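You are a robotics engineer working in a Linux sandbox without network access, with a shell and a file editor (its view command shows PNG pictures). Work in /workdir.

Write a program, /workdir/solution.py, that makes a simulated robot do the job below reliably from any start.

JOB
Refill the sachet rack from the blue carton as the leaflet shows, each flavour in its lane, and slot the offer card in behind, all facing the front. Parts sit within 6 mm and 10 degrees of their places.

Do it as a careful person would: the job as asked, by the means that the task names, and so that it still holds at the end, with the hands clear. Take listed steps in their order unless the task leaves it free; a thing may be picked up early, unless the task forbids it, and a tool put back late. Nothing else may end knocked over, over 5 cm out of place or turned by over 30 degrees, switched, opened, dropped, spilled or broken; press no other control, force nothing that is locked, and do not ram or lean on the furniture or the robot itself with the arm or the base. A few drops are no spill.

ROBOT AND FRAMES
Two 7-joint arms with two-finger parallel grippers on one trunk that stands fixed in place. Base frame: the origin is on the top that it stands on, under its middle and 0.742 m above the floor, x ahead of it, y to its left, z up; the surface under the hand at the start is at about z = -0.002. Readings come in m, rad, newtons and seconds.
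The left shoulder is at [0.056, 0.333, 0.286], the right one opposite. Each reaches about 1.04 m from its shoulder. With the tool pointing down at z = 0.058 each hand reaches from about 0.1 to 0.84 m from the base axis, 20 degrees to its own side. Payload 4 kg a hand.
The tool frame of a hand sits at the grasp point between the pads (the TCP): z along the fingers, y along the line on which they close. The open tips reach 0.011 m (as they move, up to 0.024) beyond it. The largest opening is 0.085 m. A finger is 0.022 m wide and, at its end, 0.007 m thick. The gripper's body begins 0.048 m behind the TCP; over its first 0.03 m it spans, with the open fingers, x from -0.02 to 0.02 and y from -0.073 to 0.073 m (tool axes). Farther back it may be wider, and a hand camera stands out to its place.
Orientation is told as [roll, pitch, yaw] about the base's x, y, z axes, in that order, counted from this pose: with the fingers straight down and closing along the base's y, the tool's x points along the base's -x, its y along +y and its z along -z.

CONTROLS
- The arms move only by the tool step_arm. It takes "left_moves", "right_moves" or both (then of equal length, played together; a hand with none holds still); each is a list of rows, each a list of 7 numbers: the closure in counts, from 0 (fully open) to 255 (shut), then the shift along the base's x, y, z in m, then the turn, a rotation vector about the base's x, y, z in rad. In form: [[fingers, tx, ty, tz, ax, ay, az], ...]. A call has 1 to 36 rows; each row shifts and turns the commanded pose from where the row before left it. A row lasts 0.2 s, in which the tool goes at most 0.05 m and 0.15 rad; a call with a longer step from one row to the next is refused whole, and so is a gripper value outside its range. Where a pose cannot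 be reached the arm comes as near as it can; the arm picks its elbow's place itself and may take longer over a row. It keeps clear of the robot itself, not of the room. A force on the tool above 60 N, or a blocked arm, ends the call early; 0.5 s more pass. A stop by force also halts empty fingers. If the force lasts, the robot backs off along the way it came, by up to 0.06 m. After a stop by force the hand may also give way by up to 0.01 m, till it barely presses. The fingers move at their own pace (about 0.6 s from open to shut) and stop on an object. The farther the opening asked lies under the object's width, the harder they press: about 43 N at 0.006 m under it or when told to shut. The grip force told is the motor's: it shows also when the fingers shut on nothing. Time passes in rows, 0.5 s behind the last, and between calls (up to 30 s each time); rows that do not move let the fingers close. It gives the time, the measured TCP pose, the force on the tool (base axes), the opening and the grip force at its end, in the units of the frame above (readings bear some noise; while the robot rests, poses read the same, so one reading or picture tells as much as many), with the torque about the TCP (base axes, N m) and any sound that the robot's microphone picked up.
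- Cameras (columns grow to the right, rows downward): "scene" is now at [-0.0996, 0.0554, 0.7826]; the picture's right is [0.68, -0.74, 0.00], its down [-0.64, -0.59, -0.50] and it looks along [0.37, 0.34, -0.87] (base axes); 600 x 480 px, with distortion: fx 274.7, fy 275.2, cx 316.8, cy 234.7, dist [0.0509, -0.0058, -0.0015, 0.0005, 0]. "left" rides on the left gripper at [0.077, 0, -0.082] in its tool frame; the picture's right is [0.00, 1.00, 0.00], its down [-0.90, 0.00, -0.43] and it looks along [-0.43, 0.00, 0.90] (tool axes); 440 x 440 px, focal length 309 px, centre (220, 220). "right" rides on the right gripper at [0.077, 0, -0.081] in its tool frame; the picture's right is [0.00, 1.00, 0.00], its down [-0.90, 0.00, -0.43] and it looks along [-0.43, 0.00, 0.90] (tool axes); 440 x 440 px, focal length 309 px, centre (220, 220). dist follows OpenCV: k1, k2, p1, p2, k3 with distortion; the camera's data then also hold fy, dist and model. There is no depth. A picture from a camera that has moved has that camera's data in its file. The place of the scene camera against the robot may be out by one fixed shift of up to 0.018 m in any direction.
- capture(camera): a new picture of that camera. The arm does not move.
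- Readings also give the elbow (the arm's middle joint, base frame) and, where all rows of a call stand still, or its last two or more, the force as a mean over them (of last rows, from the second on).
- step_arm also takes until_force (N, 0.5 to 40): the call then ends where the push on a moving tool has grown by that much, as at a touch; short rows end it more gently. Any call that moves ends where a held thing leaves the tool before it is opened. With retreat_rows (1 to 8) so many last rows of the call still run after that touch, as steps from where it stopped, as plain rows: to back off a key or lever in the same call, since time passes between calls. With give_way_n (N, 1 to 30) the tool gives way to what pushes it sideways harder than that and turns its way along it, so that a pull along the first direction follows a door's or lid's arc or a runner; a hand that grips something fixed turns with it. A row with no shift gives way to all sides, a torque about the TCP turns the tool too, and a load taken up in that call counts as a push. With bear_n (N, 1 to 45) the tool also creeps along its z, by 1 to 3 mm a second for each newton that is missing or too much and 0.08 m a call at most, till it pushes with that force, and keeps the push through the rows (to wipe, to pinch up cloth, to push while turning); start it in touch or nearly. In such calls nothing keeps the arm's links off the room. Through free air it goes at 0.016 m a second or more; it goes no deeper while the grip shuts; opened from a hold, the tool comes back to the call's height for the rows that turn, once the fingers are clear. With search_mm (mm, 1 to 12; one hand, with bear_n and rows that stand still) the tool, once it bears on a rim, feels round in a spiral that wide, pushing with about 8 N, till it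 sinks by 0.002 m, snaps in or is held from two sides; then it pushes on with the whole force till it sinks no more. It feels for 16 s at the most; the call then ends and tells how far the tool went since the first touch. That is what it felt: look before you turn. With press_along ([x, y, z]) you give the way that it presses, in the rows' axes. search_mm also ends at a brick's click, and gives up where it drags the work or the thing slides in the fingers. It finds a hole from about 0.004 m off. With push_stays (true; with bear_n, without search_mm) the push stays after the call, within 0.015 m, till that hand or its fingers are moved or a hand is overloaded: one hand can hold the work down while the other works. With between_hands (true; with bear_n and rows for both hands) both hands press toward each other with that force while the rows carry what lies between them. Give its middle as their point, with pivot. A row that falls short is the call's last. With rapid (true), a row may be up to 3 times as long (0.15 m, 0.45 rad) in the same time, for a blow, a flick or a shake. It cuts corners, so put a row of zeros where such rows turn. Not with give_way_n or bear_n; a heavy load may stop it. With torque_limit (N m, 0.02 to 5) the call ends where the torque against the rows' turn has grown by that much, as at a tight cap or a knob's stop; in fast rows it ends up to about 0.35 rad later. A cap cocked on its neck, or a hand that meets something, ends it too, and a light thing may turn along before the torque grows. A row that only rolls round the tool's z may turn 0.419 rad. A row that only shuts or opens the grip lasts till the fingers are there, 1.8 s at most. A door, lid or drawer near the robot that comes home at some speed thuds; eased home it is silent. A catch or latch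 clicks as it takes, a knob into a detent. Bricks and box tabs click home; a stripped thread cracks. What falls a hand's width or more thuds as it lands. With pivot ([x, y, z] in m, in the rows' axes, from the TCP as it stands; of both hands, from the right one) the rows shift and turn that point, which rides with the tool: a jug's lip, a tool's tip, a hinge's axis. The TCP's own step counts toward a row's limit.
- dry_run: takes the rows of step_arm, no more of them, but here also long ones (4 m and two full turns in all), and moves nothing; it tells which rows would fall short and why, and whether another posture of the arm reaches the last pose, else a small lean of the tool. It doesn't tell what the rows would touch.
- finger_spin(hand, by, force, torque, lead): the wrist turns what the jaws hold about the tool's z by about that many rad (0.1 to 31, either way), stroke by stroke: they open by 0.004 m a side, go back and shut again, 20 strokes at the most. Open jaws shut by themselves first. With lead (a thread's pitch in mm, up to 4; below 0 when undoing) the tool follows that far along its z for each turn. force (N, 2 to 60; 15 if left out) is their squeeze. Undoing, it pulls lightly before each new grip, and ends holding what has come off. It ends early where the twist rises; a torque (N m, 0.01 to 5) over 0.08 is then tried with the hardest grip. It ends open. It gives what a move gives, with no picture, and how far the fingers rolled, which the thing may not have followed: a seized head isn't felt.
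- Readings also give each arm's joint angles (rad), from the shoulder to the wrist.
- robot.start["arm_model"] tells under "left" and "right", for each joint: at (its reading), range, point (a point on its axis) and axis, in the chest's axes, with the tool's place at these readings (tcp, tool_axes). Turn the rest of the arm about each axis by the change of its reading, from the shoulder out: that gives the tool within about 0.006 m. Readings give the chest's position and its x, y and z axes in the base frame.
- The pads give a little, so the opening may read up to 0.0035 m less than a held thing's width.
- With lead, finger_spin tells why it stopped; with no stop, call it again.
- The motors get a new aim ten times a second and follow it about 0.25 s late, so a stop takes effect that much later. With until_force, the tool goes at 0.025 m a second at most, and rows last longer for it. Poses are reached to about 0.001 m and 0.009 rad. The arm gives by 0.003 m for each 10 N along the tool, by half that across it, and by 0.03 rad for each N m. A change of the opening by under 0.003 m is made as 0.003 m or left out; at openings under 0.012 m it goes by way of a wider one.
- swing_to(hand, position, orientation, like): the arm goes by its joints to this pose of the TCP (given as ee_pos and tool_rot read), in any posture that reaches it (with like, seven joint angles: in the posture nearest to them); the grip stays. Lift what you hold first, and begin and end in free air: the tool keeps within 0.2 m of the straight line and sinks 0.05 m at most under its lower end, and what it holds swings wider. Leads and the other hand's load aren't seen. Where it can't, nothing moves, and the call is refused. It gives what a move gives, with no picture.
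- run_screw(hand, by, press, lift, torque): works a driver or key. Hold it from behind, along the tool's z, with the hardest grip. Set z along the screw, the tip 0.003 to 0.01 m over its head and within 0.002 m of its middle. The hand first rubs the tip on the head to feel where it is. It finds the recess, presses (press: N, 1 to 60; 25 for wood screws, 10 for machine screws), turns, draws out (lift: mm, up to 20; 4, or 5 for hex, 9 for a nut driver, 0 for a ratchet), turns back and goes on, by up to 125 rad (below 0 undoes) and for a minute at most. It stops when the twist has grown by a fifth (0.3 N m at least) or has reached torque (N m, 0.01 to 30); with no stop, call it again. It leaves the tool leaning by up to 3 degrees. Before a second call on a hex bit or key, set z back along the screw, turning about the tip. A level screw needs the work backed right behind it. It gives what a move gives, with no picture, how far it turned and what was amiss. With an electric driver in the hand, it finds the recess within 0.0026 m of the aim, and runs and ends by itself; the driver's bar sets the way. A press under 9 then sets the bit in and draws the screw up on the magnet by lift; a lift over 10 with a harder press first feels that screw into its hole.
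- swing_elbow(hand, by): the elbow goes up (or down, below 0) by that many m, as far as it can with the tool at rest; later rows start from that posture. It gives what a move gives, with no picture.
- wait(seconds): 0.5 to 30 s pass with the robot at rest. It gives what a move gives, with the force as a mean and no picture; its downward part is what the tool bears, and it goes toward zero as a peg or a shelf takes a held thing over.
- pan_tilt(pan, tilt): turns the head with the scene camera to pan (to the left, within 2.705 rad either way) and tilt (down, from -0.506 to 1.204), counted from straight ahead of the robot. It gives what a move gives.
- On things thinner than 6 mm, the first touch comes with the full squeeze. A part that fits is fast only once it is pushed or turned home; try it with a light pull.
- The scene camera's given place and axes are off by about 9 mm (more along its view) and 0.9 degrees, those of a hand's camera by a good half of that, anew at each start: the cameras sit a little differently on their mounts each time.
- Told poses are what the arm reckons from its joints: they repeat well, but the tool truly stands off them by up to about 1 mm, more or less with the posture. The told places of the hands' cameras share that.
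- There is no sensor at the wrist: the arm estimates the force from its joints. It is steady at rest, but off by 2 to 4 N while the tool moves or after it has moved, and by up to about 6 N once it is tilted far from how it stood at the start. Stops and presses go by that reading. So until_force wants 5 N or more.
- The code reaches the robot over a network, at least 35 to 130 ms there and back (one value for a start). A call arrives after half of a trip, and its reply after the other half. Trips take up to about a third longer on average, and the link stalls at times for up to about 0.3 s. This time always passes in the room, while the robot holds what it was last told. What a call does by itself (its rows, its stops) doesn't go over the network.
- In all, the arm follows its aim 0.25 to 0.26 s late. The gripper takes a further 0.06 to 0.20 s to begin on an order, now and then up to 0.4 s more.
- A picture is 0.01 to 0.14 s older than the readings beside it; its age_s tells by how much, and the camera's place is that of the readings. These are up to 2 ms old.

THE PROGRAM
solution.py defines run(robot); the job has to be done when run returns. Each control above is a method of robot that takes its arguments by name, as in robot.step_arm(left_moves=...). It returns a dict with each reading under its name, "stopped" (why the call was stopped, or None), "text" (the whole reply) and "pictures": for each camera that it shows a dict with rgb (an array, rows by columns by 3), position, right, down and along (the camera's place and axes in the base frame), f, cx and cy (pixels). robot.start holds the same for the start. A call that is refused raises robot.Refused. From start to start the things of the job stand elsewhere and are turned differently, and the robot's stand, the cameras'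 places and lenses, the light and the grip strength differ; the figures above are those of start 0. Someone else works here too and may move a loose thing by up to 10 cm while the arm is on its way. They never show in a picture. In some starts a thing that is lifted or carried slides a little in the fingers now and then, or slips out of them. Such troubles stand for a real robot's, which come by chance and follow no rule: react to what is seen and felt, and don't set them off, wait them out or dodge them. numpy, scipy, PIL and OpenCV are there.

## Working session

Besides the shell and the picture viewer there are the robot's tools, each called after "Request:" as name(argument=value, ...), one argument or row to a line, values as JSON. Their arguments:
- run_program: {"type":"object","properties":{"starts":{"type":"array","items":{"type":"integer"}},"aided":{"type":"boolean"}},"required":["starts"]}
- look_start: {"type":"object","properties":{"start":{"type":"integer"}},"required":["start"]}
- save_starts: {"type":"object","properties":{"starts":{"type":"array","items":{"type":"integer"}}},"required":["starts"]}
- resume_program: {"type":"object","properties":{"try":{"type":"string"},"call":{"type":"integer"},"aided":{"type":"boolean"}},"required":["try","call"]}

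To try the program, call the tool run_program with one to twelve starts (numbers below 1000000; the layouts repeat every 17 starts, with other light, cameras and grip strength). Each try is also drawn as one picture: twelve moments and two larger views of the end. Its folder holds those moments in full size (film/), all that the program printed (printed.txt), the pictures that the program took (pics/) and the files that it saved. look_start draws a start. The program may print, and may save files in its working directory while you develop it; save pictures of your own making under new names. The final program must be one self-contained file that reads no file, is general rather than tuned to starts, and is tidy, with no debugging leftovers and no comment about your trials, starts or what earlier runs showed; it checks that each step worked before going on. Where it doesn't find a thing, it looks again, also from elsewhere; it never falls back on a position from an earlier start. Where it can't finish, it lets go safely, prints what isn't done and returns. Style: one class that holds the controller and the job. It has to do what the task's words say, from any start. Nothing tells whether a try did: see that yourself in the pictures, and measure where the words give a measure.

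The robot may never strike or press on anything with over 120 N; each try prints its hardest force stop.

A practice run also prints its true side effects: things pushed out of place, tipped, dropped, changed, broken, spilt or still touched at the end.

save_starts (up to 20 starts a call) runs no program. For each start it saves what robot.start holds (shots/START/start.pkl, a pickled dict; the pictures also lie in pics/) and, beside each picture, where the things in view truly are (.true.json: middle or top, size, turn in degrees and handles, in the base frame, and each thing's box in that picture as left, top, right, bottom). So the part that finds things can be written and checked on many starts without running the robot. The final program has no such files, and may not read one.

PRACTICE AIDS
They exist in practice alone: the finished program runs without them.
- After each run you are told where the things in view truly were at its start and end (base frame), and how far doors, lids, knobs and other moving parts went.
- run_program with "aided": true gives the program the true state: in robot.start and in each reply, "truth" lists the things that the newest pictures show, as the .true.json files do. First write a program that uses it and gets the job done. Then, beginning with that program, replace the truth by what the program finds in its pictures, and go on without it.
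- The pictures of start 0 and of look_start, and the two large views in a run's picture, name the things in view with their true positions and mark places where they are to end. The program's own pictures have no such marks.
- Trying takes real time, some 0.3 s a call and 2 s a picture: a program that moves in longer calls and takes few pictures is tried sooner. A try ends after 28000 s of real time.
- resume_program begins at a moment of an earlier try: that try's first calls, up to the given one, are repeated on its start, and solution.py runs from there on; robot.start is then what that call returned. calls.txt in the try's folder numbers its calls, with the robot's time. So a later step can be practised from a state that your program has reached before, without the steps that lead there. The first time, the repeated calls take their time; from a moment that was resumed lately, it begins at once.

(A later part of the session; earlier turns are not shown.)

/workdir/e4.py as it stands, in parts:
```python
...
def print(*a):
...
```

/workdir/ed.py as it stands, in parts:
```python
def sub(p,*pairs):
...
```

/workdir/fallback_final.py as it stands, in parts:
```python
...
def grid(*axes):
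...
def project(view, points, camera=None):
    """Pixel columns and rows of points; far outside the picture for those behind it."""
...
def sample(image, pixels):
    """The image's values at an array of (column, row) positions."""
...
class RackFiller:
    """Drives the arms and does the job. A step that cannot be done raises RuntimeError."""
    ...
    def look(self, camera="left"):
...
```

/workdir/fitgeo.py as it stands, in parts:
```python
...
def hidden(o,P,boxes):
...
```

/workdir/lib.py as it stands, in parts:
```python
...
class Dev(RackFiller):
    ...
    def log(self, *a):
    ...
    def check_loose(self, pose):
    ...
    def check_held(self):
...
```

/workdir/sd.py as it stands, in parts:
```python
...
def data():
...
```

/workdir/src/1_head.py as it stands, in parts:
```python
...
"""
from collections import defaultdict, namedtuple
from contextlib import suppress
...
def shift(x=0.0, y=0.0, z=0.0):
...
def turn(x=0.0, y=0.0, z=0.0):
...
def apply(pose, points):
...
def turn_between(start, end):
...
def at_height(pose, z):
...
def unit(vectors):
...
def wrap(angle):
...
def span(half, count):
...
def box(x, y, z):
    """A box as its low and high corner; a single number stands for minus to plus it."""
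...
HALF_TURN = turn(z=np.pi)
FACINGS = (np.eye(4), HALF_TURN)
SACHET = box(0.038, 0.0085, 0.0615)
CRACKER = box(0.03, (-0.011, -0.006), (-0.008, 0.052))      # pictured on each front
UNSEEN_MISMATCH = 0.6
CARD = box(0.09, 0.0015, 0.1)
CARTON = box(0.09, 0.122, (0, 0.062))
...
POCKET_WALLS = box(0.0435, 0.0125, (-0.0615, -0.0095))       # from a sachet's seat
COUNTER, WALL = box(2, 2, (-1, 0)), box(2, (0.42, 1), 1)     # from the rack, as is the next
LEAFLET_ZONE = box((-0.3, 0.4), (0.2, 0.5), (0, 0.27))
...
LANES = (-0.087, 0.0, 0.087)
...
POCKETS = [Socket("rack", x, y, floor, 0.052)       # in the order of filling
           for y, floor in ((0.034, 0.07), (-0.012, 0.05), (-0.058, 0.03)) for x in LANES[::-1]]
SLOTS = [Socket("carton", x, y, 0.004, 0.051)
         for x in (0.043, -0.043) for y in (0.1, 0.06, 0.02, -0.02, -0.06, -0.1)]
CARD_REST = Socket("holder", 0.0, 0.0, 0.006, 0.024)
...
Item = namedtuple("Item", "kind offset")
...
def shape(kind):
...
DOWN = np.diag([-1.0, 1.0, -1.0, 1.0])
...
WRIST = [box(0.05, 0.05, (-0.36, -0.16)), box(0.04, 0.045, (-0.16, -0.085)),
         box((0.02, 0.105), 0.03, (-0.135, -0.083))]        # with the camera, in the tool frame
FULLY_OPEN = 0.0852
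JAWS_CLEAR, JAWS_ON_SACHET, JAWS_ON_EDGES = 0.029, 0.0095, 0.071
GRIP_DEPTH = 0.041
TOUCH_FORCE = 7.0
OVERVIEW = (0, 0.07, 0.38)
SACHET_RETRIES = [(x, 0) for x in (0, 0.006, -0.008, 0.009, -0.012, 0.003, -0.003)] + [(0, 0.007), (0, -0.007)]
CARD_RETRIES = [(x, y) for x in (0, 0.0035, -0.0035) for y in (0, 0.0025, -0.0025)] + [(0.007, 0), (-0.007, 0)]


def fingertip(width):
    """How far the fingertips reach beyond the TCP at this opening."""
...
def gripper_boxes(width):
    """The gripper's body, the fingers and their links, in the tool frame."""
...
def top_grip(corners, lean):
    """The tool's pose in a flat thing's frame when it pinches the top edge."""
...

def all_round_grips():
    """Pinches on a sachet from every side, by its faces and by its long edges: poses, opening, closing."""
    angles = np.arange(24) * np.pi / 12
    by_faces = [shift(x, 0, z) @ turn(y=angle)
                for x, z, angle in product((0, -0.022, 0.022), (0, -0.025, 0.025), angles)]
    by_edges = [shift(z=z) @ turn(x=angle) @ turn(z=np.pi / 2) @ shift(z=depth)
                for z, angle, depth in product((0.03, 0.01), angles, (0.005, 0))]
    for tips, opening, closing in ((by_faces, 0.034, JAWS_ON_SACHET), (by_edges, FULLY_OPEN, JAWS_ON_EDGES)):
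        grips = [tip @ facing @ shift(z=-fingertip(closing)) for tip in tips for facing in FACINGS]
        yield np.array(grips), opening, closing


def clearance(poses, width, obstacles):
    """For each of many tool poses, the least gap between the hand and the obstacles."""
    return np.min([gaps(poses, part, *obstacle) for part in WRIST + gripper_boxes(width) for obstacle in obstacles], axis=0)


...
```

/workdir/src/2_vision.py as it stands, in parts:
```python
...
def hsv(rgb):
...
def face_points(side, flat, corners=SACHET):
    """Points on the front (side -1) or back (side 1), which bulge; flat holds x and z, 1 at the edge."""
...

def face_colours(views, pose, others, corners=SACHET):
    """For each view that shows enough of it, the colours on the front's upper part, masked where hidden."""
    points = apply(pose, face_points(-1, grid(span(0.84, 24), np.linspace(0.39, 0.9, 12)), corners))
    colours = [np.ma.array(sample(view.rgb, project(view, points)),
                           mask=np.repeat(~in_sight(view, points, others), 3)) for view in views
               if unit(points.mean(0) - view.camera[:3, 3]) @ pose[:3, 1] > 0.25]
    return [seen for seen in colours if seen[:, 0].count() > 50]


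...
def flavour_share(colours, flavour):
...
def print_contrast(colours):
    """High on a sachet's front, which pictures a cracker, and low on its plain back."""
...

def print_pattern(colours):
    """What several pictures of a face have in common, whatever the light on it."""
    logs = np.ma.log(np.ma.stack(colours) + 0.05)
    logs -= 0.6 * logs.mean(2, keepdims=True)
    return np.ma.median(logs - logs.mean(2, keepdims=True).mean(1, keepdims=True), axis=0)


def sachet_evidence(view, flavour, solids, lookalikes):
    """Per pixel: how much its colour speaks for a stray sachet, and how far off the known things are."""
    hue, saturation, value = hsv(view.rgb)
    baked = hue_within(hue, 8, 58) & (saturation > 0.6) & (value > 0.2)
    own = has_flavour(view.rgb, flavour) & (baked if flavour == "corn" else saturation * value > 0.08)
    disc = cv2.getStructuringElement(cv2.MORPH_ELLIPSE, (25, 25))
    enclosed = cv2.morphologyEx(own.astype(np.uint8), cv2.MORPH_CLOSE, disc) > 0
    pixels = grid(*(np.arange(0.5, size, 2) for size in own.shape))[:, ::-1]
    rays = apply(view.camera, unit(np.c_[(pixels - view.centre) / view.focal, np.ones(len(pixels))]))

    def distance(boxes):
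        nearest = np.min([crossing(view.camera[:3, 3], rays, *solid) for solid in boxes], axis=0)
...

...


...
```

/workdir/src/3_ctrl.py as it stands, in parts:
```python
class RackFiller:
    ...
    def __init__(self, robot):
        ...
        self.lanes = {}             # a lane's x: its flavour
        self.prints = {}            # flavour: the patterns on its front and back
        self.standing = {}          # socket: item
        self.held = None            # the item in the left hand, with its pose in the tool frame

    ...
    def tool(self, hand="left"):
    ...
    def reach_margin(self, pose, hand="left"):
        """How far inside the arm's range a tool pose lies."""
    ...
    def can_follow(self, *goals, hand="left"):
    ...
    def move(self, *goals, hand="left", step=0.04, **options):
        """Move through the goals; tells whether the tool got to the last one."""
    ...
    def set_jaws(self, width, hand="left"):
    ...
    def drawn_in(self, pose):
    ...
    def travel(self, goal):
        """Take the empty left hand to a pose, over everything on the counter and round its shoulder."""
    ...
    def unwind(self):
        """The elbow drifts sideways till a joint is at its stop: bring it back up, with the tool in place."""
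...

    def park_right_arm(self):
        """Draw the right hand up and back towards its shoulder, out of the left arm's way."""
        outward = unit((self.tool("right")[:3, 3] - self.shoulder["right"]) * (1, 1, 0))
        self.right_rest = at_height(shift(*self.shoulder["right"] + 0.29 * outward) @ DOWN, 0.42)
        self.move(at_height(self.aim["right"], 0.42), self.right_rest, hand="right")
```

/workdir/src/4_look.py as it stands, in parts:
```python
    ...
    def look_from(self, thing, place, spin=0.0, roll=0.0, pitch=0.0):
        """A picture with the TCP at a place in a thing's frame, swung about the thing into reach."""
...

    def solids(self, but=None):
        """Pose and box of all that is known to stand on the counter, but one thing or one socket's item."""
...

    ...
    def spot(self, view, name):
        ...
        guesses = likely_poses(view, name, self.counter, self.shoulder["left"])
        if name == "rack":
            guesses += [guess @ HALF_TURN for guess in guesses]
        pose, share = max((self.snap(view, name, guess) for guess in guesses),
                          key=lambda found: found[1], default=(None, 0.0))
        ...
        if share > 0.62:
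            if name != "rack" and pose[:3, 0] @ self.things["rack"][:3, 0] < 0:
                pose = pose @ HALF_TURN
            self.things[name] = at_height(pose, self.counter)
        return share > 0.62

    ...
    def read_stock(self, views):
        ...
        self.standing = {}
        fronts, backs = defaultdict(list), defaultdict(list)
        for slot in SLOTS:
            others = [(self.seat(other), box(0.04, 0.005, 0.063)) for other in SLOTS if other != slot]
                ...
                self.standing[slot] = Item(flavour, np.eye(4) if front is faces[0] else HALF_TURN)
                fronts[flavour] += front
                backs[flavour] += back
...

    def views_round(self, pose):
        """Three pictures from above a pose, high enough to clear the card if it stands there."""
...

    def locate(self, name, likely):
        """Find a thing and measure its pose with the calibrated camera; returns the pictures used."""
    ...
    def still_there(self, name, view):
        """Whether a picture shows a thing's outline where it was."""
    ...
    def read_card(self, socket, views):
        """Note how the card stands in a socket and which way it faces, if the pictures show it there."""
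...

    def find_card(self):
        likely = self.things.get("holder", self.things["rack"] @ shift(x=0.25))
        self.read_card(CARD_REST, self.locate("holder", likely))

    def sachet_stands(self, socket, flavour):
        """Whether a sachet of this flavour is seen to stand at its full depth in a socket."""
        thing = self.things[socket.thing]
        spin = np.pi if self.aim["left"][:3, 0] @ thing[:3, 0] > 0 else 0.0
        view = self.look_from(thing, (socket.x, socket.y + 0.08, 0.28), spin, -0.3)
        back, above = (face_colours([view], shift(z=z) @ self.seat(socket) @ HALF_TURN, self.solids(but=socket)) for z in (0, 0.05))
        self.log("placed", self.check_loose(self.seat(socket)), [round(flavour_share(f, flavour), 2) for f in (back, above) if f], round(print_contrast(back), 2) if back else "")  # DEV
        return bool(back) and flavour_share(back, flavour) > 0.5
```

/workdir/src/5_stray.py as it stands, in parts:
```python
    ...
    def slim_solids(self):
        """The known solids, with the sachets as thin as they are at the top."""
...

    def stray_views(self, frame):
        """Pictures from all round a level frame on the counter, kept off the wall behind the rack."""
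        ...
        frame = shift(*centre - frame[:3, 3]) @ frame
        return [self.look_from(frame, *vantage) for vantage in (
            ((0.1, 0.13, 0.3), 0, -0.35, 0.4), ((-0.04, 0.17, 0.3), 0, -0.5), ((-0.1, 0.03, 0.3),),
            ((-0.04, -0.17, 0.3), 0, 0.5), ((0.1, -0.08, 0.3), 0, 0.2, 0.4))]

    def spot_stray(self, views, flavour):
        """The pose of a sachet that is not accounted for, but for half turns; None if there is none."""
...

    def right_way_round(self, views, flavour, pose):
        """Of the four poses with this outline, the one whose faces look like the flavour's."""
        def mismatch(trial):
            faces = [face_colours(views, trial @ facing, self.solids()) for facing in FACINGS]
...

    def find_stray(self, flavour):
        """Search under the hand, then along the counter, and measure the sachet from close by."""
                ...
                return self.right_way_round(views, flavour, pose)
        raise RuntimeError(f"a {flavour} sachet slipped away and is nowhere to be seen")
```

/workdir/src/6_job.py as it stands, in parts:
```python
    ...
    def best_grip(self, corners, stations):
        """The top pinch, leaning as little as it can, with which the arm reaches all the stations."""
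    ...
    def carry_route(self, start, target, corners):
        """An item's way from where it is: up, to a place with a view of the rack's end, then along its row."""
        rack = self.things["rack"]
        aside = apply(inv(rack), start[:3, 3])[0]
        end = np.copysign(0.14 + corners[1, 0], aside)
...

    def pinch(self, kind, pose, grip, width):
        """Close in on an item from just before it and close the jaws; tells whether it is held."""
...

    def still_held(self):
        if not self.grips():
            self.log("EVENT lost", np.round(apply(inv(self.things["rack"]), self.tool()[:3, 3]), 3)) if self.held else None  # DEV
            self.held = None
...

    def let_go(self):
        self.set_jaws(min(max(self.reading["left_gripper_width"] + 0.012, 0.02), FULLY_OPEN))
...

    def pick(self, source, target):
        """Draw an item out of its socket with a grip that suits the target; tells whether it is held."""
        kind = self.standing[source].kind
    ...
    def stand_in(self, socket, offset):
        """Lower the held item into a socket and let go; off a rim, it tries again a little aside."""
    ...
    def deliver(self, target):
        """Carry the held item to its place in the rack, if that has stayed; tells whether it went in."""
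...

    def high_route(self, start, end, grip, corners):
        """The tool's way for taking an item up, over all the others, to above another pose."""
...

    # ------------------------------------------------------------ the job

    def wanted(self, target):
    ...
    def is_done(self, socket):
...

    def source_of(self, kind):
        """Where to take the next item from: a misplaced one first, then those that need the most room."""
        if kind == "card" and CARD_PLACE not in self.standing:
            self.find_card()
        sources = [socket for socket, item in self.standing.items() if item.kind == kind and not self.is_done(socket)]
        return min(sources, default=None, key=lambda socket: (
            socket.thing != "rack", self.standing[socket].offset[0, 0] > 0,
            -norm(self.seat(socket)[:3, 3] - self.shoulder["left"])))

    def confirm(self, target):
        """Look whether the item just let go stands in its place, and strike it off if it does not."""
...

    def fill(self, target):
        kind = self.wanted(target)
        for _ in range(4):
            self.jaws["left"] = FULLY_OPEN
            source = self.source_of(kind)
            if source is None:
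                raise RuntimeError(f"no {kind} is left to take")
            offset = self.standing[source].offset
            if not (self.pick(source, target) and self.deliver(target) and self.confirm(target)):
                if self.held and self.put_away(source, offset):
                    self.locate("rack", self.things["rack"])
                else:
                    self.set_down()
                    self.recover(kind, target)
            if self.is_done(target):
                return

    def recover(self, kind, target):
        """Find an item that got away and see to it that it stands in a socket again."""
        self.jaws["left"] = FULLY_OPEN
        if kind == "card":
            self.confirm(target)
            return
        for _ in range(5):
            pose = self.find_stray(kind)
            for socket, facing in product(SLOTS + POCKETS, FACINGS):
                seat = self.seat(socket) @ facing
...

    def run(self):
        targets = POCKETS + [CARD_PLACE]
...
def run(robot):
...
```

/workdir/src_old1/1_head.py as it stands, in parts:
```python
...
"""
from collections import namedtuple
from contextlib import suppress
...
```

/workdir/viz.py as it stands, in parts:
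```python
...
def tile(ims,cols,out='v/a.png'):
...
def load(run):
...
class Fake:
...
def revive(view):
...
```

View /workdir/v/a.png

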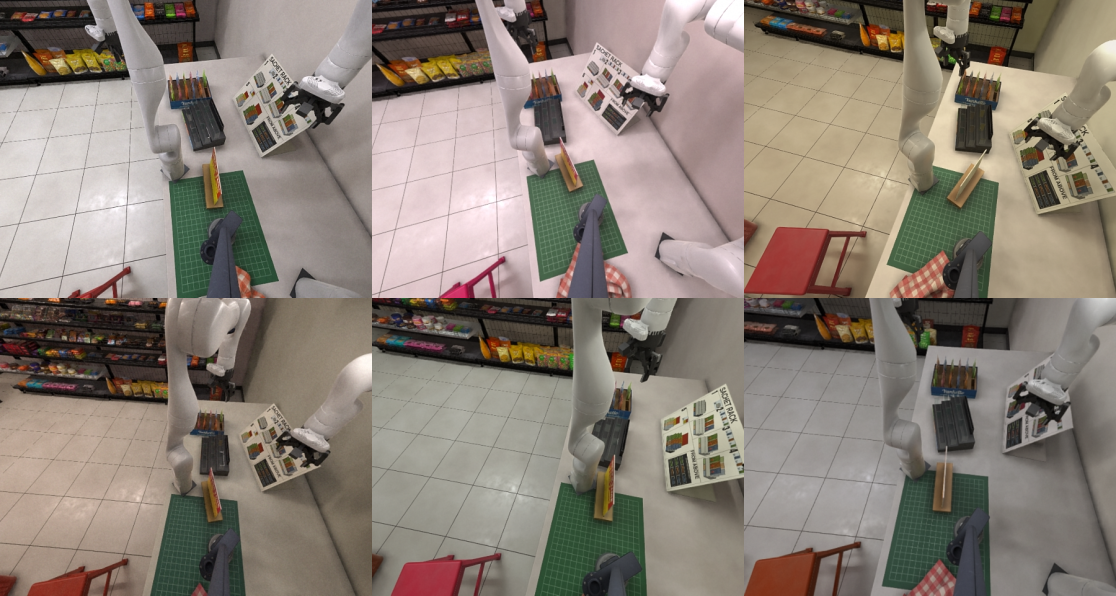

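```bash
cd /workdir && python3 - <<'E'
from viz import *
ims=[]
for k in (1,8,9,10):
    f=Fake(k); d=RackFiller(f); v=d.look('scene')
    xs=np.arange(-.1,.9,.0036); ys=np.arange(.6,-.6,-.0036)
    P=grid(ys,xs,[0])[:,[1,0,2]]
    im=np.clip(sample(v.rgb,project(v,P)).reshape(len(ys),len(xs),3)*200,0,255).astype(np.uint8)[...,::-1].copy()
    for p in [(.32,-.115),(.056,-.333),(.37,.04)]: cv2.circle(im,(int((p[0]+.1)/.0036),int((.6-p[1])/.0036)),14,(0,0,255),1)
    cv2.putText(im,str(k),(3,14),0,.5,(0,255,255)); ims.append(im)
tile(ims,4)
E
```

```text
(no output)
```

View /workdir/v/a.png

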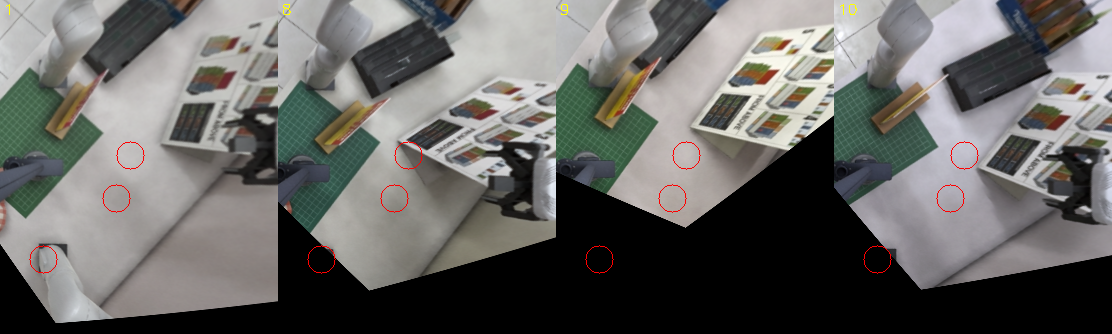

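```bash
cd /workdir && python3 - <<'E'
from ed import sub
sub('src/1_head.py',
('from collections import defaultdict, namedtuple','from collections import namedtuple'),
('UNSEEN_MISMATCH = 0.6\n','UPPER_FACE = grid(span(0.84, 24), np.linspace(0.39, 0.9, 12))     # x and z, 1 at the edge\nWHOLE_FACE = grid(span(0.9, 24), span(0.93, 40))\n'),
('box(2, (0.42, 1), 1)','box(2, (0.45, 1), 1)'),
('JAWS_CLEAR, JAWS_ON_SACHET, JAWS_ON_EDGES = 0.029, 0.0095, 0.071','JAWS_WIDE, JAWS_CLEAR, JAWS_ON_FACES, JAWS_ON_EDGES = 0.055, 0.029, 0.0095, 0.071'),
('OVERVIEW = (0, 0.07, 0.38)\n','OVERVIEW = (0, 0.07, 0.38)\nMEETING = (0.33, 0.16, 0.42)        # where the hands pass a sachet between them\nBEFORE = shift(z=-0.07)             # from a grip, where the hand begins to close in\n'),
(('def all_round_grips','def clearance'),'''def pinches(tips, closing):
    """The tool's poses, either way round, that put the fingertips at these poses."""
    return np.array([tip @ facing @ shift(z=-fingertip(closing)) for tip in tips for facing in FACINGS])


ALL_ROUND = np.arange(24) * np.pi / 12
FACE_GRIPS = pinches((shift(x, 0, z) @ turn(y=angle)
                      for x, z, angle in product((0, -0.018, 0.018), (0, -0.025, 0.025), ALL_ROUND)), JAWS_ON_FACES)
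EDGE_GRIPS = pinches((shift(z=z) @ turn(x=angle) @ turn(z=np.pi / 2) @ shift(z=depth)
                      for z, angle, depth in product((-0.025, 0.025), ALL_ROUND, (0.005, 0.002))), JAWS_ON_EDGES)


def meeting_pose(left_grip, right_grip):
    """An item's pose between the hands, such that both lean towards it alike."""
    pose = np.eye(4)
    pose[:3, :3] = Rotation.align_vectors([(0, -1, -1), (0, 1, -1)], [left_grip[:3, 2], right_grip[:3, 2]])[0].as_matrix()
    return shift(*MEETING - (pose @ right_grip)[:3, 3]) @ pose


'''))
sub('src/2_vision.py',
(('def face_colours','    colours = [np.ma'),'''def face_colours(views, pose, others, corners=SACHET, part=UPPER_FACE):
    """For each view that shows enough of it, the colours on a part of the front, masked where hidden."""
    points = apply(pose, face_points(-1, part, corners))
'''),
(('def print_pattern','def sachet_evidence'),'''def print_match(colours, is_front):
    """How well a whole face shows the yellow cracker of a front, or the two pale labels of a back."""
    usual = np.ma.median(np.ma.stack(colours), axis=0)
    seen = ~np.ma.getmaskarray(usual)[:, 0]
    (x, z), (hue, saturation, _) = WHOLE_FACE[seen].T, hsv(usual.data[seen])
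    if is_front:
        moments = np.cov(-np.log(abs(wrap(np.radians(hue - 45))) + 0.1), np.hypot(x - 0.15, 1.6 * (z - 0.38)) < 0.58)
    else:
        moments = np.cov(-1.4 * saturation, (abs(abs(x) - 0.42) < 0.32) & (abs(z + 0.42) < 0.3))
    return moments[0, 1] * np.sqrt(seen.mean() / np.prod(moments.diagonal() + 0.01))


'''))
sub('src/3_ctrl.py',
("        self.prints = {}            # flavour: the patterns on its front and back\n",""),
(('    def park_right_arm',None),'''    def park_right_arm(self):
        """Draw the right hand up and back towards its shoulder, out of the left arm's way."""
        here = self.aim["right"]
        outward = unit((here[:3, 3] - self.shoulder["right"]) * (1, 1, 0))
        rest = shift(*self.shoulder["right"] + 0.29 * outward) @ DOWN
        self.move(at_height(here, max(here[2, 3], 0.42)), at_height(rest, 0.42), hand="right")

'''))
sub('src/4_look.py',
("        fronts, backs = defaultdict(list), defaultdict(list)\n",""),
(("                fronts[flavour] += front","    def views_round"),'''        return all(self.count(flavour) >= len(POCKETS) // len(LANES) for flavour in self.lanes.values())

'''),
("    def solids(self, but=None):",'''    def count(self, kind):
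        return sum(item.kind == kind for item in self.standing.values())

    def solids(self, but=None):'''),
('''        if name == "rack":
            guesses += [guess @ HALF_TURN for guess in guesses]
''','''        guesses = [guess @ facing for guess in guesses for facing in FACINGS]
        if name != "rack" or self.standing:
            guesses = [guess for guess in guesses if guess[:3, 0] @ self.things["rack"][:3, 0] > 0]
'''),
('''            if name != "rack" and pose[:3, 0] @ self.things["rack"][:3, 0] < 0:
                pose = pose @ HALF_TURN
''',''),
(("        back, above = (face","        return bool(back)"),'''        back = face_colours([view], self.seat(socket) @ HALF_TURN, self.solids(but=socket))
        self.log("placed", self.check_loose(self.seat(socket)), round(flavour_share(back, flavour), 2) if back else "", round(print_contrast(back), 2) if back else "")  # DEV
'''))
sub('src/5_stray.py',
('((-0.04, 0.17, 0.3), 0, -0.5)','((-0.04, 0.17, 0.32), 0, -0.5)'),
(("        def mismatch(trial):","    def find_stray"),'''        def likeness(trial):
            faces = [face_colours(views, trial @ facing, self.slim_solids(), part=WHOLE_FACE) for facing in FACINGS]
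            return sum(print_match(face, face is faces[0]) for face in faces if face)

        trials = [pose @ upending @ facing for upending in (np.eye(4), turn(y=np.pi)) for facing in FACINGS]
        self.log("EVENT faces", np.round(sorted(map(likeness, trials)), 2), self.check_loose(max(trials, key=likeness)))  # DEV
        return max(trials, key=likeness)

'''),
("    def right_way_round(self, views, flavour, pose):\n        \"\"\"Of the four poses with this outline, the one whose faces look like the flavour's.","    def right_way_round(self, views, pose):\n        \"\"\"Of the four poses with this outline, the one that the print on the faces agrees with."),
(("        rack = self.things[\"rack\"]\n        under_hand","        raise RuntimeError(f\"a {flavour} sachet slipped"),'''        under_hand = apply(inv(self.things["rack"]), self.aim["left"][:3, 3])[:2]
        for x, y in (under_hand, (-0.3, 0), (-0.15, 0.1), (-0.15, -0.15), (0.08, 0)):
            views = self.stray_views(x, y)
            for name in ("rack", "carton"):
                if not any(self.still_there(name, view) for view in views):
                    self.locate(name, self.things[name])
            pose = self.spot_stray(views, flavour)
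            if pose is not None:
                local = inv(self.things["rack"]) @ pose
                yaw = np.arctan(-local[0, 1] / (local[1, 1] + 1e-9)) * norm(local[:2, 1])
                views += self.stray_views(*local[:2, 3], yaw)
                pose = self.spot_stray(views, flavour)
            if pose is not None:
                return self.right_way_round(views, pose)
'''),
(("    def stray_views","        return [self.look_from(frame"),'''    def stray_views(self, x, y, yaw=0.0):
        """Pictures from all round a spot in the rack's frame, kept off the wall behind the rack."""
        frame = self.things["rack"] @ shift(min(x, 0.08), np.clip(y, -0.15, 0.1)) @ turn(z=yaw)
'''))
sub('src/6_job.py',
('JAWS_ON_SACHET','JAWS_ON_FACES'),
(("    def pinch(","    def still_held"),'''    def close_on(self, pose, width, hand="left"):
        """Close in on a tool pose, stopping at a touch, and close the jaws; tells whether they hold something."""
        self.move(pose, hand=hand, step=0.01, until_force=TOUCH_FORCE)
        if norm((self.tool(hand) - pose)[:3, 3]) < 0.008:
            self.set_jaws(width, hand)
        self.log("pinch" if self.grips(hand) else "EVENT no pinch", hand, self.reading[f"{hand}_gripper_width"], self.reading[f"{hand}_grasp_force"], np.round((self.tool(hand) - pose)[:3, 3], 3))  # DEV
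        return self.grips(hand)

    def take(self, kind, pose, grip, width):
        """Pinch an item with the left hand, or draw back if that fails; tells whether it is held."""
        if self.close_on(pose @ grip, width):
            self.held = Item(kind, inv(self.aim["left"]) @ pose)
            self.log("taken", self.check_held())  # DEV
        else:
            self.let_go()
        return self.held is not None

'''),
(("    def let_go(","    def pick("),'''    def let_go(self, hand="left"):
        """Open just enough and draw back: straight up, or along the fingers where they lean far."""
        self.set_jaws(np.clip(self.reading[f"{hand}_gripper_width"] + 0.012, 0.02, FULLY_OPEN), hand)
        here = self.aim[hand]
        self.still_held()
        upright = hand == "left" and here[2, 2] < -0.88
        self.move(self.drawn_in(shift(z=0.07) @ here) if upright else here @ BEFORE, hand=hand, step=0.02)

'''),
('''        if self.pinch(kind, stands, grip, 0.0 if kind == "card" else JAWS_ON_FACES):
            self.move(shift(z=source.depth + 0.005) @ stands @ grip, step=0.015)
        else:
            self.let_go()
        return self.still_held()
''','''        if self.take(kind, stands, grip, 0.0 if kind == "card" else JAWS_ON_FACES):
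            self.move(shift(z=source.depth + 0.005) @ stands @ grip, step=0.015)
'''),
("suits the target; tells whether it is held.","suits the target."),
('''self.log("EVENT lost", np.round(apply(inv(self.things["rack"]), self.tool()[:3, 3]), 3)) if self.held else None''','''self.log("EVENT lost", np.round(apply(inv(self.things["rack"]), self.tool()[:3, 3]), 3)) if self.held and self.jaws["left"] in (0, JAWS_ON_FACES, JAWS_ON_EDGES) else None'''),
(("    def high_route","    # ------------------------------------------------------------ the job"),'''    def put_back(self, socket, offset):
        """Carry the held item over all the others and stand it in a socket; tells whether it went in."""
        kind, in_tool = self.held
        level = self.counter + 0.225 + shape(kind)[1, 2]
        self.move(*[self.drawn_in(at_height(pose, level) @ inv(in_tool))
                    for pose in (self.aim["left"] @ in_tool, self.seat(socket) @ offset)], step=0.03)
        return self.still_held() and self.stand_in(socket, offset)

    def set_down(self, hand="left"):
        """Lower whatever the hand holds till it rests on something, and let go."""
        if self.grips(hand):
            self.move(at_height(self.aim[hand], self.counter + 0.03), hand=hand, step=0.005, until_force=TOUCH_FORCE)
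            self.let_go(hand)

    # ------------------------------------------------------------ getting back what slipped

    def stray_grips(self, pose):
        """Grips that reach a sachet at this pose with the hand clear of all else, best first."""
        rack = self.things["rack"]
        obstacles = (self.slim_solids() + [(rack, COUNTER), (rack, WALL)]
                     + [(self.seat(pocket), POCKET_WALLS) for pocket in POCKETS])
        options = []
        for grips, opening, closing in ((FACE_GRIPS, 0.034, JAWS_ON_FACES), (EDGE_GRIPS, FULLY_OPEN, JAWS_ON_EDGES)):
            grips = grips[clearance(grips, opening, [(np.eye(4), SACHET)]) > 0.003]
            tools = pose @ grips
            room = np.minimum(clearance(tools, opening, obstacles), clearance(tools @ BEFORE, opening, obstacles))
            leaflet = clearance(tools, opening, [(rack, LEAFLET_ZONE)])
            reach = np.array([self.reach_margin(tool) for tool in tools])
            off_middle = norm((grips @ shift(z=fingertip(closing) - 0.005))[:, :2, 3], axis=1)
            costs = (tools[:, 2, 2] + 0.2 * grips[:, 2, 2] + 10 * off_middle - 150 * np.minimum(room, 0.005)
                     - 20 * np.minimum(reach, 0.02) - 10 * np.minimum(leaflet, 0))
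            options += [(costs[i], grips[i], opening, closing) for i in np.flatnonzero((room > -0.003) & (reach > 0))]
        return [option[1:] for option in sorted(options, key=lambda option: option[0])]

    def pick_up(self, flavour, pose):
        """Take a stray sachet however it lies and lift it clear; tells whether it is held."""
        for grip, opening, closing in self.stray_grips(pose)[:60]:
            before = pose @ grip @ BEFORE
            overhead = self.drawn_in(at_height(before, self.counter + 0.35))
            if self.can_follow(overhead, before, pose @ grip):
                break
        else:
            raise RuntimeError(f"a {flavour} sachet lies where the hand cannot take it")
        self.log("EVENT plan", opening, "tilt", np.round(np.degrees(np.arccos([-(pose @ grip)[2, 2], -grip[2, 2]]))), np.round((grip @ shift(z=fingertip(closing)))[:3, 3], 3))  # DEV
        self.jaws["left"] = opening
        self.travel(overhead)
        if self.move(before, until_force=TOUCH_FORCE) and self.take(flavour, pose, grip, closing):
            self.move(shift(z=0.02) @ before, step=0.01)
        self.move(overhead, step=0.02)
        return self.still_held()

    def helping_grip(self, left_grips):
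        """A grip for the right hand that keeps clear of each of the left's and that both arms reach."""
        left_hand = [(grip, part) for grip, width in zip(left_grips, (self.jaws["left"], JAWS_ON_FACES))
                     for part in WRIST + gripper_boxes(width + 0.005)]
        grips = FACE_GRIPS[clearance(FACE_GRIPS, JAWS_WIDE, [(np.eye(4), SACHET)]) > 0.01]
        room = np.min([clearance(grips, width, left_hand) for width in (JAWS_ON_FACES, JAWS_WIDE)], axis=0)
        spread = np.max([-grips[:, :3, 2] @ grip[:3, 2] for grip in left_grips], axis=0)
        off_middle = norm((grips @ shift(z=0.012))[:, :3, 3], axis=1)
        costs = np.maximum(spread, 0) + 20 * off_middle - 100 * np.minimum(room, 0.015)
        for grip in grips[[i for i in np.argsort(costs)[:30] if room[i] > 0.003]]:
            meetings = [meeting_pose(left_grip, grip) for left_grip in left_grips]
            if (self.can_follow(*[meeting @ grip for meeting in meetings], hand="right")
                    and all(self.can_follow(meeting @ own, meeting @ own @ BEFORE)
                            for meeting, own in zip(meetings, left_grips))):
                self.log("EVENT helping", np.round((grip @ shift(z=0.024))[:3, 3], 3), np.round(np.degrees(np.arccos([grip[:3, 2] @ g[:3, 2] for g in left_grips]))), round(room[[np.allclose(g, grip) for g in grips]][0], 3))  # DEV
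                return grip
        raise RuntimeError("the hands cannot pass the sachet between them")

    def change_grip(self, new_grip):
        """Let the right hand hold the sachet while the left takes it anew."""
        kind, old_grip, aside = self.held.kind, inv(self.held.offset), shift(y=0.12)
        right_grip = self.helping_grip([old_grip, new_grip])
        first, second = meeting_pose(old_grip, right_grip), meeting_pose(new_grip, right_grip)
        self.jaws["right"] = JAWS_WIDE
        self.move(first @ right_grip @ BEFORE, hand="right")
        self.move(aside @ first @ old_grip)
        self.unwind()
        if self.move(first @ old_grip) and self.still_held() and self.close_on(first @ right_grip, JAWS_ON_FACES, "right"):
            self.log("EVENT passed", self.check_held())  # DEV
            self.let_go()
            self.move(aside @ self.aim["left"])
            self.move(second @ right_grip, hand="right")
            self.jaws["left"] = JAWS_WIDE
            self.move(aside @ second @ new_grip @ BEFORE, second @ new_grip @ BEFORE)
            self.take(kind, second, new_grip, JAWS_ON_FACES)
        if self.still_held():
            self.let_go("right")
            self.log("EVENT retaken", self.check_held())  # DEV
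        self.move(aside @ self.aim["left"])
        self.park_right_arm()
        self.set_down("right")

    def retrieve(self, flavour, target):
        """Find a sachet that got away. Note it if it stands in a socket, or else get hold of its top."""
        pose = self.find_stray(flavour)
        for socket, facing in product(SLOTS + POCKETS, FACINGS):
            seat = self.seat(socket) @ facing
            top_off = apply(inv(seat) @ pose, [0, 0, 0.05]) - [0, 0, 0.05]
            if socket not in self.standing and norm(top_off) < 0.009 and norm(turn_between(seat, pose)) < 0.2:
                self.log("EVENT stands", socket[:3], facing[0, 0])  # DEV
                self.standing[socket] = Item(flavour, facing)
                return
        if "holder" not in self.things:
            self.find_card()
        if self.pick_up(flavour, pose):
            stations = [self.things["rack"] @ shift(-0.18, target.y, 0.3), shift(z=0.16) @ self.seat(target), self.seat(target)]
            grip = inv(self.held.offset)
            by_the_top = abs(grip[1, 1]) > 0.9 and grip[2, 2] < -0.9 and grip[2, 3] > 0.04
            if not (by_the_top and self.can_follow(*[station @ grip for station in stations])):
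                self.change_grip(self.best_grip(SACHET, stations))
            if self.still_held() and self.held.offset[2, 2] < -0.9:
                self.move(stations[0] @ inv(self.held.offset))
            else:
                self.set_down()

'''),
(("    def source_of","    def confirm"),'''    def source_of(self, kind):
        """Where to take the next item from: a misplaced one first, then those that need the most room."""
        sources = [socket for socket, item in self.standing.items() if item.kind == kind and not self.is_done(socket)]
        if not sources:
            raise RuntimeError(f"there is no {kind} to take")
        return min(sources, key=lambda socket: (socket.thing != "rack", self.standing[socket].offset[0, 0] > 0,
                                                -norm(self.seat(socket)[:3, 3] - self.shoulder["left"])))

'''),
(("    def fill(","    def run("),'''    def fill(self, target):
        """Get the right item into one place of the rack, going after it if it gets away."""
        kind = self.wanted(target)
        self.jaws["left"] = FULLY_OPEN
        if kind == "card":
            self.find_card()
        stock = self.count(kind)
        for _ in range(6):
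            if self.count(kind) >= stock:
                source = self.source_of(kind)
                offset = self.standing[source].offset
                self.pick(source, target)
            elif kind != "card":
                self.retrieve(kind, target)
            elif not self.confirm(target):
                self.find_card()
            if self.still_held() and self.deliver(target):
                self.confirm(target)
            elif self.still_held() and self.put_back(source, offset):
                self.locate("rack", self.things["rack"])
            self.set_down()
            self.jaws["left"] = FULLY_OPEN
            if self.is_done(target):
                return

'''))
E
python3 - <<'E'
import os; os.chdir('/workdir')
from ed import sub
sub('src/4_look.py',(("    def find_card","    def sachet_stands"),'''    def find_card(self):
        for _ in range(2):
            likely = self.things.get("holder", self.things["rack"] @ shift(x=0.25))
            self.read_card(CARD_REST, self.locate("holder", likely))
            if CARD_REST in self.standing:
                return
        raise RuntimeError("the card is not in its holder")

'''))
E
./build.sh dev x_drop.py; cat > t16.py <<'E'
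from sd import *
D=data(); P=pickle.load(open('P.pkl','rb'))
for n,(e,p) in enumerate(zip(D,P)):
    if p is None: continue
    d=revive(e.views[-1]); d.robot.truth=[e.t]; out=[]; d.log=lambda *a:out.append(a)
    p=d.right_way_round(e.views,p); G=d.stray_grips(p); msg=[len(G)]
    if G:
        g,o,c=G[0]; d.jaws['left']=c; d.can_follow=lambda *a,**k:True
        msg+=[o,np.round(np.degrees(np.arccos([-(p@g)[2,2],-g[2,2]])))]
        for f in FACINGS:
            try:
                h=d.helping_grip([g,f@top_grip(SACHET,0)]); M=[(meeting_pose(l,h),l) for l in (g,f@top_grip(SACHET,0))]
                msg+=[*out[-1][1:],round(min(min(d.reach_margin(a@m@l@b) for a in (np.eye(4),shift(y=.12)) for b in (np.eye(4),BEFORE)) for m,l in M),3)]
            except RuntimeError: msg+=['NONE']
    print(n,out[0][2].split(']')[1],*msg)
E
python3 t16.py | sed 's/  */ /g'
```

```text
0 yaw -2.1 tilt 52/55 34 0.034 [ 5. 60.] [ 0.018 0. -0.025] [105. 45.] 0.02 -0.034 [ 0.001 0. -0.025] [120. 60.] 0.014 -0.034
1 yaw -0.2 tilt 25/26 62 0.0852 [16. 15.] [-0.017 0. -0.025] [90. 90.] 0.019 -0.03 [-0.017 0. -0.025] [90. 90.] 0.019 -0.03
2 yaw 2.0 tilt 74/74 6 0.034 [39. 75.] [ 0.018 0. -0.025] [120. 45.] 0.02 -0.036 [ 0.001 0. -0.025] [135. 60.] 0.014 -0.036
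3 yaw 3.7 tilt 68/69 68 0.034 [10. 60.] [0.018 0. 0. ] [105. 45.] 0.008 -0.017 [0.019 0. 0. ] [120. 60.] 0.01 -0.02
4 yaw -1.2 tilt 58/60 45 0.034 [30. 30.] [ 0.001 0. -0.025] [45. 75.] 0.021 -0.025 [ 0.001 0. -0.025] [45. 75.] 0.021 -0.025
5 yaw -1.5 tilt 90/87 8 0.0852 [ 18. 105.] [ 0.001 0. -0.025] [ 83. 120.] 0.017 -0.034 [ 0.001 0. -0.025] [ 83. 120.] 0.017 -0.034
6 yaw 0.7 tilt 90/93 54 0.0852 [ 4. 90.] [ 0.001 0. -0.025] [ 90. 105.] 0.021 -0.032 [ 0.001 0. -0.025] [ 90. 105.] 0.021 -0.032
7 yaw 0.2 tilt 0/3 80 0.034 [3. 0.] [ 0.001 0. -0.025] [75. 75.] 0.021 -0.027 [ 0.001 0. -0.025] [75. 75.] 0.021 -0.027
8 yaw -6.7 tilt 135/140 4 0.034 [ 47. 105.] [ 0. 0. -0.001] [ 75. 180.] 0.015 -0.036 [ 0. 0. -0.001] [ 75. 180.] 0.015 -0.036
9 yaw -0.3 tilt 6/7 69 0.034 [7. 0.] [ 0.001 0. -0.025] [75. 75.] 0.021 -0.027 [ 0.001 0. -0.025] [75. 75.] 0.021 -0.027
10 yaw -1.1 tilt 0/3 6 0.034 [3. 0.] [ 0.001 0. -0.025] [75. 75.] 0.021 -0.027 [ 0.001 0. -0.025] [75. 75.] 0.021 -0.027
11 yaw -0.3 tilt 0/1 114 0.034 [1. 0.] [ 0.001 0. -0.025] [75. 75.] 0.021 -0.027 [ 0.001 0. -0.025] [75. 75.] 0.021 -0.027
12 yaw 3.5 tilt 17/18 79 0.0852 [ 4. 15.] [-0.017 0. -0.025] [90. 90.] 0.019 -0.03 [-0.017 0. -0.025] [90. 90.] 0.019 -0.03
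14 yaw -0.4 tilt 0/4 28 0.0852 [4. 0.] [-0.017 0. -0.025] [90. 90.] 0.019 -0.03 [-0.017 0. -0.025] [90. 90.] 0.019 -0.03
15 yaw -1.2 tilt 0/4 43 0.034 [4. 0.] [-0.019 0. -0.025] [75. 75.] 0.015 -0.024 [-0.019 0. -0.025] [75. 75.] 0.015 -0.024
16 yaw 0.3 tilt 0/9 13 0.034 [ 7. 15.] [ 0.001 0. -0.025] [60. 75.] 0.021 -0.025 [ 0.001 0. -0.025] [60. 75.] 0.021 -0.025
17 yaw -0.8 tilt 0/6 0
18 yaw 0.2 tilt 93/93 30 0.034 [18. 75.] [ 0.001 0. -0.025] [ 45. 120.] 0.014 -0.034 [-0.018 0. -0.025] [120. 45.] 0.02 -0.039
20 yaw -3.1 tilt 110/109 1 0.034 [ 47. 150.] [0.001 0. 0. ] [60. 90.] 0.009 -0.022 [0.001 0. 0. ] [60. 90.] 0.009 -0.022
21 yaw 1.1 tilt 0/1 24 0.0852 [1. 0.] [-0.017 0. -0.025] [90. 90.] 0.019 -0.03 [-0.017 0. -0.025] [90. 90.] 0.019 -0.03
22 yaw -1.4 tilt 114/113 18 0.0852 [ 15. 105.] [ 0.001 0. -0.025] [ 83. 120.] 0.017 -0.034 [ 0.001 0. -0.025] [ 83. 120.] 0.017 -0.034/workdir/lib.py:256: UserWarning: Optimal rotation is not uniquely or poorly defined for the given sets of vectors.
  pose[:3, :3] = Rotation.align_vectors([(0, -1, -1), (0, 1, -1)], [left_grip[:3, 2], right_grip[:3, 2]])[0].as_matrix()
```

```bash
cd /workdir && cat > t17.py <<'E'
from viz import *
d=RackFiller(Fake(1))
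def tool(p,ax):
    t=shift(*p); t[:3,:3]=Rotation.align_vectors([ax],[(0,0,1)])[0].as_matrix(); return t
walls=[((0.36,-0.42),45),((0.37,-0.35),30)]
R=[]
for x,y,z,az,bias in product((.24,.27,.3,.33),(0,.04,.08,.12),(.38,.4),(80,90,100,110),(0,10,20)):
    u=np.array([np.cos(np.radians(az)),np.sin(np.radians(az)),0]); m=[];w=[]
    for al in (60,90,120,150):
        r,l=np.radians(al/2+bias),np.radians(al/2-bias)
        b=u*np.sin(r)-[0,0,np.cos(r)]; a=-u*np.sin(l)-[0,0,np.cos(l)]
        for k in (0,.07):
            m.append(d.reach_margin(tool([x,y,z]-k*b,b),'right'))
            wr=[x,y,z]-(k+.31)*b
            w+=[(wr[:2]-p)@[-np.sin(np.radians(g)),np.cos(np.radians(g))] for p,g in walls]
            for s in (0,.1): m.append(d.reach_margin(tool([x,y,z]+.03*b-(k+.05)*a+s*u,a)))
    R.append((round(min(m),3),round(min(w),2),x,y,z,az,bias))
for r in sorted([r for r in R if r[1]>.11],reverse=True)[:14]: print(r)
print()
for r in sorted([r for r in R if r[1]>.11 and r[5]==90],reverse=True)[:8]: print(r)
E
python3 t17.py
```

```text
(-0.015, 0.12, 0.24, 0.08, 0.38, 90, 0)
(-0.017, 0.14, 0.27, 0.08, 0.38, 80, 0)
(-0.017, 0.13, 0.3, 0.08, 0.38, 80, 0)
(-0.017, 0.12, 0.24, 0.04, 0.4, 80, 0)
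(-0.018, 0.12, 0.3, 0.12, 0.38, 90, 0)
(-0.019, 0.14, 0.27, 0.12, 0.38, 90, 0)
(-0.02, 0.16, 0.24, 0.08, 0.38, 80, 0)
(-0.02, 0.15, 0.24, 0.12, 0.38, 90, 0)
(-0.02, 0.13, 0.27, 0.12, 0.38, 90, 20)
(-0.02, 0.13, 0.27, 0.12, 0.38, 90, 10)
(-0.02, 0.12, 0.3, 0.08, 0.4, 80, 10)
(-0.021, 0.13, 0.3, 0.08, 0.4, 80, 0)
(-0.021, 0.13, 0.24, 0.12, 0.38, 100, 0)
(-0.021, 0.12, 0.24, 0.08, 0.4, 90, 0)

(-0.015, 0.12, 0.24, 0.08, 0.38, 90, 0)
(-0.018, 0.12, 0.3, 0.12, 0.38, 90, 0)
(-0.019, 0.14, 0.27, 0.12, 0.38, 90, 0)
(-0.02, 0.15, 0.24, 0.12, 0.38, 90, 0)
(-0.02, 0.13, 0.27, 0.12, 0.38, 90, 20)
(-0.02, 0.13, 0.27, 0.12, 0.38, 90, 10)
(-0.021, 0.12, 0.24, 0.08, 0.4, 90, 0)
(-0.022, 0.12, 0.3, 0.12, 0.4, 90, 0)
```

```bash
cd /workdir && cat > t17.py <<'E'
from viz import *
d=RackFiller(Fake(1))
def tool(p,ax):
    t=shift(*p); x=unit(np.cross(ax,[1,.1,.2])); t[:3,:3]=np.c_[x,np.cross(ax,x),ax]; return t
walls=[((0.36,-0.42),45),((0.37,-0.35),30)]
R=[]
for x,y,z,fw in product((.3,.34,.38,.42),(0,.04,.08,.12),(.42,.45,.48),(15,25,35,45,55)):
    u=np.array([0,1.,0]); m=[];w=[]; dn=np.array([np.sin(np.radians(fw)),0,-np.cos(np.radians(fw))])
    M=[]
    for al in (60,90,120,150):
        r=l=np.radians(al/2); m=[]
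        b=u*np.sin(r)+dn*np.cos(r); a=-u*np.sin(l)+dn*np.cos(l)
        for k in (0,.07):
            m.append(d.reach_margin(tool([x,y,z]-k*b,b),'right'))
            wr=[x,y,z]-(k+.31)*b
            w+=[(wr[:2]-p)@[-np.sin(np.radians(g)),np.cos(np.radians(g))] for p,g in walls]
        for k in (0,.1,.17): m.append(d.reach_margin(tool([x,y,z]+.03*b-(k+.04)*a,a)))
        M.append(round(min(m),3))
    R.append((min(M[:3]),M,round(min(w),2),x,y,z,fw))
for r in sorted([r for r in R if r[2]>.11],reverse=True)[:14]: print(r)
E
python3 t17.py; grep -h -B2 -A2 "60 N\|limit" runs/01[0-7]*/log.txt | grep -i "short" | cut -c1-200 | head -8
```

```text
(-0.016, [-0.016, -0.012, -0.013, -0.017], 0.12, 0.38, 0.12, 0.42, 45)
(-0.021, [0.001, -0.017, -0.021, -0.023], 0.12, 0.34, 0.12, 0.42, 25)
(-0.021, [-0.021, -0.018, -0.018, -0.022], 0.12, 0.38, 0.12, 0.45, 45)
(-0.022, [-0.003, -0.017, -0.022, -0.025], 0.12, 0.34, 0.12, 0.42, 15)
(-0.022, [-0.016, -0.022, -0.021, -0.022], 0.13, 0.34, 0.12, 0.42, 35)
(-0.025, [-0.025, -0.023, -0.024, -0.028], 0.12, 0.38, 0.12, 0.48, 45)
(-0.027, [-0.021, -0.027, -0.027, -0.028], 0.13, 0.34, 0.12, 0.45, 35)
(-0.028, [-0.006, -0.023, -0.028, -0.029], 0.12, 0.34, 0.12, 0.45, 25)
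(-0.029, [-0.011, -0.023, -0.029, -0.031], 0.12, 0.34, 0.12, 0.45, 15)
(-0.029, [-0.011, -0.026, -0.029, -0.029], 0.14, 0.3, 0.12, 0.42, 15)
(-0.03, [-0.017, -0.03, -0.029, -0.028], 0.14, 0.3, 0.12, 0.42, 25)
(-0.033, [-0.013, -0.029, -0.033, -0.035], 0.12, 0.34, 0.12, 0.48, 25)
(-0.033, [-0.026, -0.033, -0.033, -0.034], 0.13, 0.34, 0.12, 0.48, 35)
(-0.034, [-0.019, -0.029, -0.034, -0.036], 0.12, 0.34, 0.12, 0.48, 15)
[376 v54] short [-0.01  -0.006  0.004] [ 0.03 -0.01 -0.04] [-0.112, 0.031, -1.211, 1.567, 0.009, 1.196, -0.009] ['the left upper arm leant on something, up to 7 N', 'stops so far: 2, the hardest at 60
[377 v54] short [-0.006 -0.002  0.002] [ 0.01 -0.01 -0.02] [-0.07, 0.065, -1.23, 1.543, 0.063, 1.22, -0.051] ['stops so far: 2, the hardest at 60 N']
[382 v55] short [ 0.016  0.008 -0.005] [-0.03 -0.04  0.06] [-0.496, -0.38, -0.094, 1.813, -0.035, 1.389, 0.122] ['stops so far: 2, the hardest at 60 N']
[230 v40] short [-0.004  0.    -0.032] [-0.    0.02  0.01] [-0.922, 0.649, -0.286, 1.353, 0.119, 1.318, -0.286] 
```

```bash
cd /workdir && sed -i 's/for k in (0,.1,.17)/for k in (0,.06)/; s/for k in (0,.07)/for k in (0,.06)/; s/product((.3,.34,.38,.42),(0,.04,.08,.12),(.42,.45,.48),(15,25,35,45,55))/product((.2,.23,.26,.3,.34,.38),(0,.03,.06,.09,.12),(.36,.38,.4,.42),(-15,0,15,25,35,45))/; s/r\[2\]>.11/r[2]>.09/; s/\[:14\]/[:30]/' t17.py && python3 t17.py; grep -h "short" runs/0*/log.txt | python3 -c "
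import sys,re
for l in sys.stdin:
    m=re.findall(r'\[([-0-9., ]+)\]',l)
    q=[x for x in m if x.count(',')==6]
    if q and abs(float(q[0].split(',')[5]))>1.85: print(l[:200].strip())" | head
```

```text
(0.035, [0.052, 0.035, 0.037, 0.021], 0.1, 0.38, 0.09, 0.36, 45)
(0.033, [0.07, 0.052, 0.033, 0.018], 0.1, 0.38, 0.09, 0.38, 45)
(0.031, [0.048, 0.04, 0.031, 0.016], 0.13, 0.38, 0.12, 0.36, 45)
(0.03, [0.088, 0.055, 0.03, 0.014], 0.1, 0.38, 0.09, 0.4, 45)
(0.03, [0.088, 0.05, 0.03, 0.016], 0.12, 0.38, 0.12, 0.36, 35)
(0.029, [0.079, 0.049, 0.029, 0.018], 0.11, 0.34, 0.09, 0.36, 35)
(0.029, [0.079, 0.048, 0.029, 0.017], 0.11, 0.34, 0.09, 0.36, 25)
(0.028, [0.088, 0.051, 0.028, 0.009], 0.1, 0.3, 0.06, 0.36, 25)
(0.028, [0.073, 0.047, 0.028, 0.014], 0.11, 0.38, 0.12, 0.36, 25)
(0.027, [0.106, 0.051, 0.027, 0.011], 0.1, 0.38, 0.09, 0.42, 45)
(0.027, [0.066, 0.046, 0.027, 0.013], 0.13, 0.38, 0.12, 0.38, 45)
(0.027, [0.062, 0.043, 0.027, 0.016], 0.1, 0.34, 0.09, 0.36, 15)
(0.026, [0.082, 0.046, 0.026, 0.012], 0.12, 0.38, 0.12, 0.38, 35)
(0.025, [0.093, 0.045, 0.025, 0.014], 0.11, 0.34, 0.09, 0.38, 35)
(0.025, [0.073, 0.044, 0.025, 0.013], 0.11, 0.34, 0.09, 0.38, 25)
(0.025, [0.057, 0.04, 0.025, 0.013], 0.1, 0.38, 0.12, 0.36, 15)
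(0.024, [0.082, 0.046, 0.024, 0.015], 0.1, 0.3, 0.06, 0.38, 25)
(0.024, [0.067, 0.042, 0.024, 0.011], 0.11, 0.38, 0.12, 0.38, 25)
(0.024, [0.056, 0.033, 0.024, 0.015], 0.12, 0.34, 0.09, 0.38, 45)
(0.023, [0.085, 0.042, 0.023, 0.009], 0.13, 0.38, 0.12, 0.4, 45)
(0.023, [0.075, 0.038, 0.023, 0.013], 0.14, 0.34, 0.12, 0.36, 35)
(0.023, [0.068, 0.038, 0.023, 0.012], 0.13, 0.34, 0.12, 0.36, 25)
(0.023, [0.056, 0.038, 0.023, 0.012], 0.1, 0.34, 0.09, 0.38, 15)
(0.022, [0.091, 0.046, 0.022, 0.005], 0.11, 0.3, 0.06, 0.38, 35)
(0.022, [0.077, 0.042, 0.022, 0.008], 0.12, 0.38, 0.12, 0.4, 35)
(0.021, [0.087, 0.041, 0.021, 0.01], 0.11, 0.34, 0.09, 0.4, 35)
(0.021, [0.076, 0.037, 0.021, 0.014], 0.13, 0.3, 0.09, 0.36, 25)
(0.021, [0.059, 0.036, 0.021, 0.013], 0.12, 0.3, 0.09, 0.36, 15)
(0.021, [0.054, 0.035, 0.021, 0.011], 0.12, 0.34, 0.12, 0.36, 15)
(0.021, [0.052, 0.036, 0.021, 0.009], 0.1, 0.38, 0.12, 0.38, 15)
[4 v-1] short [-0.055 -0.063  0.002] [ 0.   -0.    2.83] [0.206, 0.819, -1.84, 1.136, 0.918, 2.049, 3.06] []
[330 v46] short [ 0.001 -0.     0.026] [ 0.  0. -0.] [0.679, 0.127, 0.654, 1.1, -0.084, 1.934, -0.707]
[334 v46] short [ 0.001 -0.001  0.02 ] [-0.  0. -0.] [0.002, 0.138, -0.188, 1.047, 0.028, 1.957, -0.829]
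[387 v57] short [ 0.001 -0.002 -0.   ] [0.   0.01 0.01] [-0.248, 0.187, -0.557, 0.942, 0.108, 2.032, -0.892]
```

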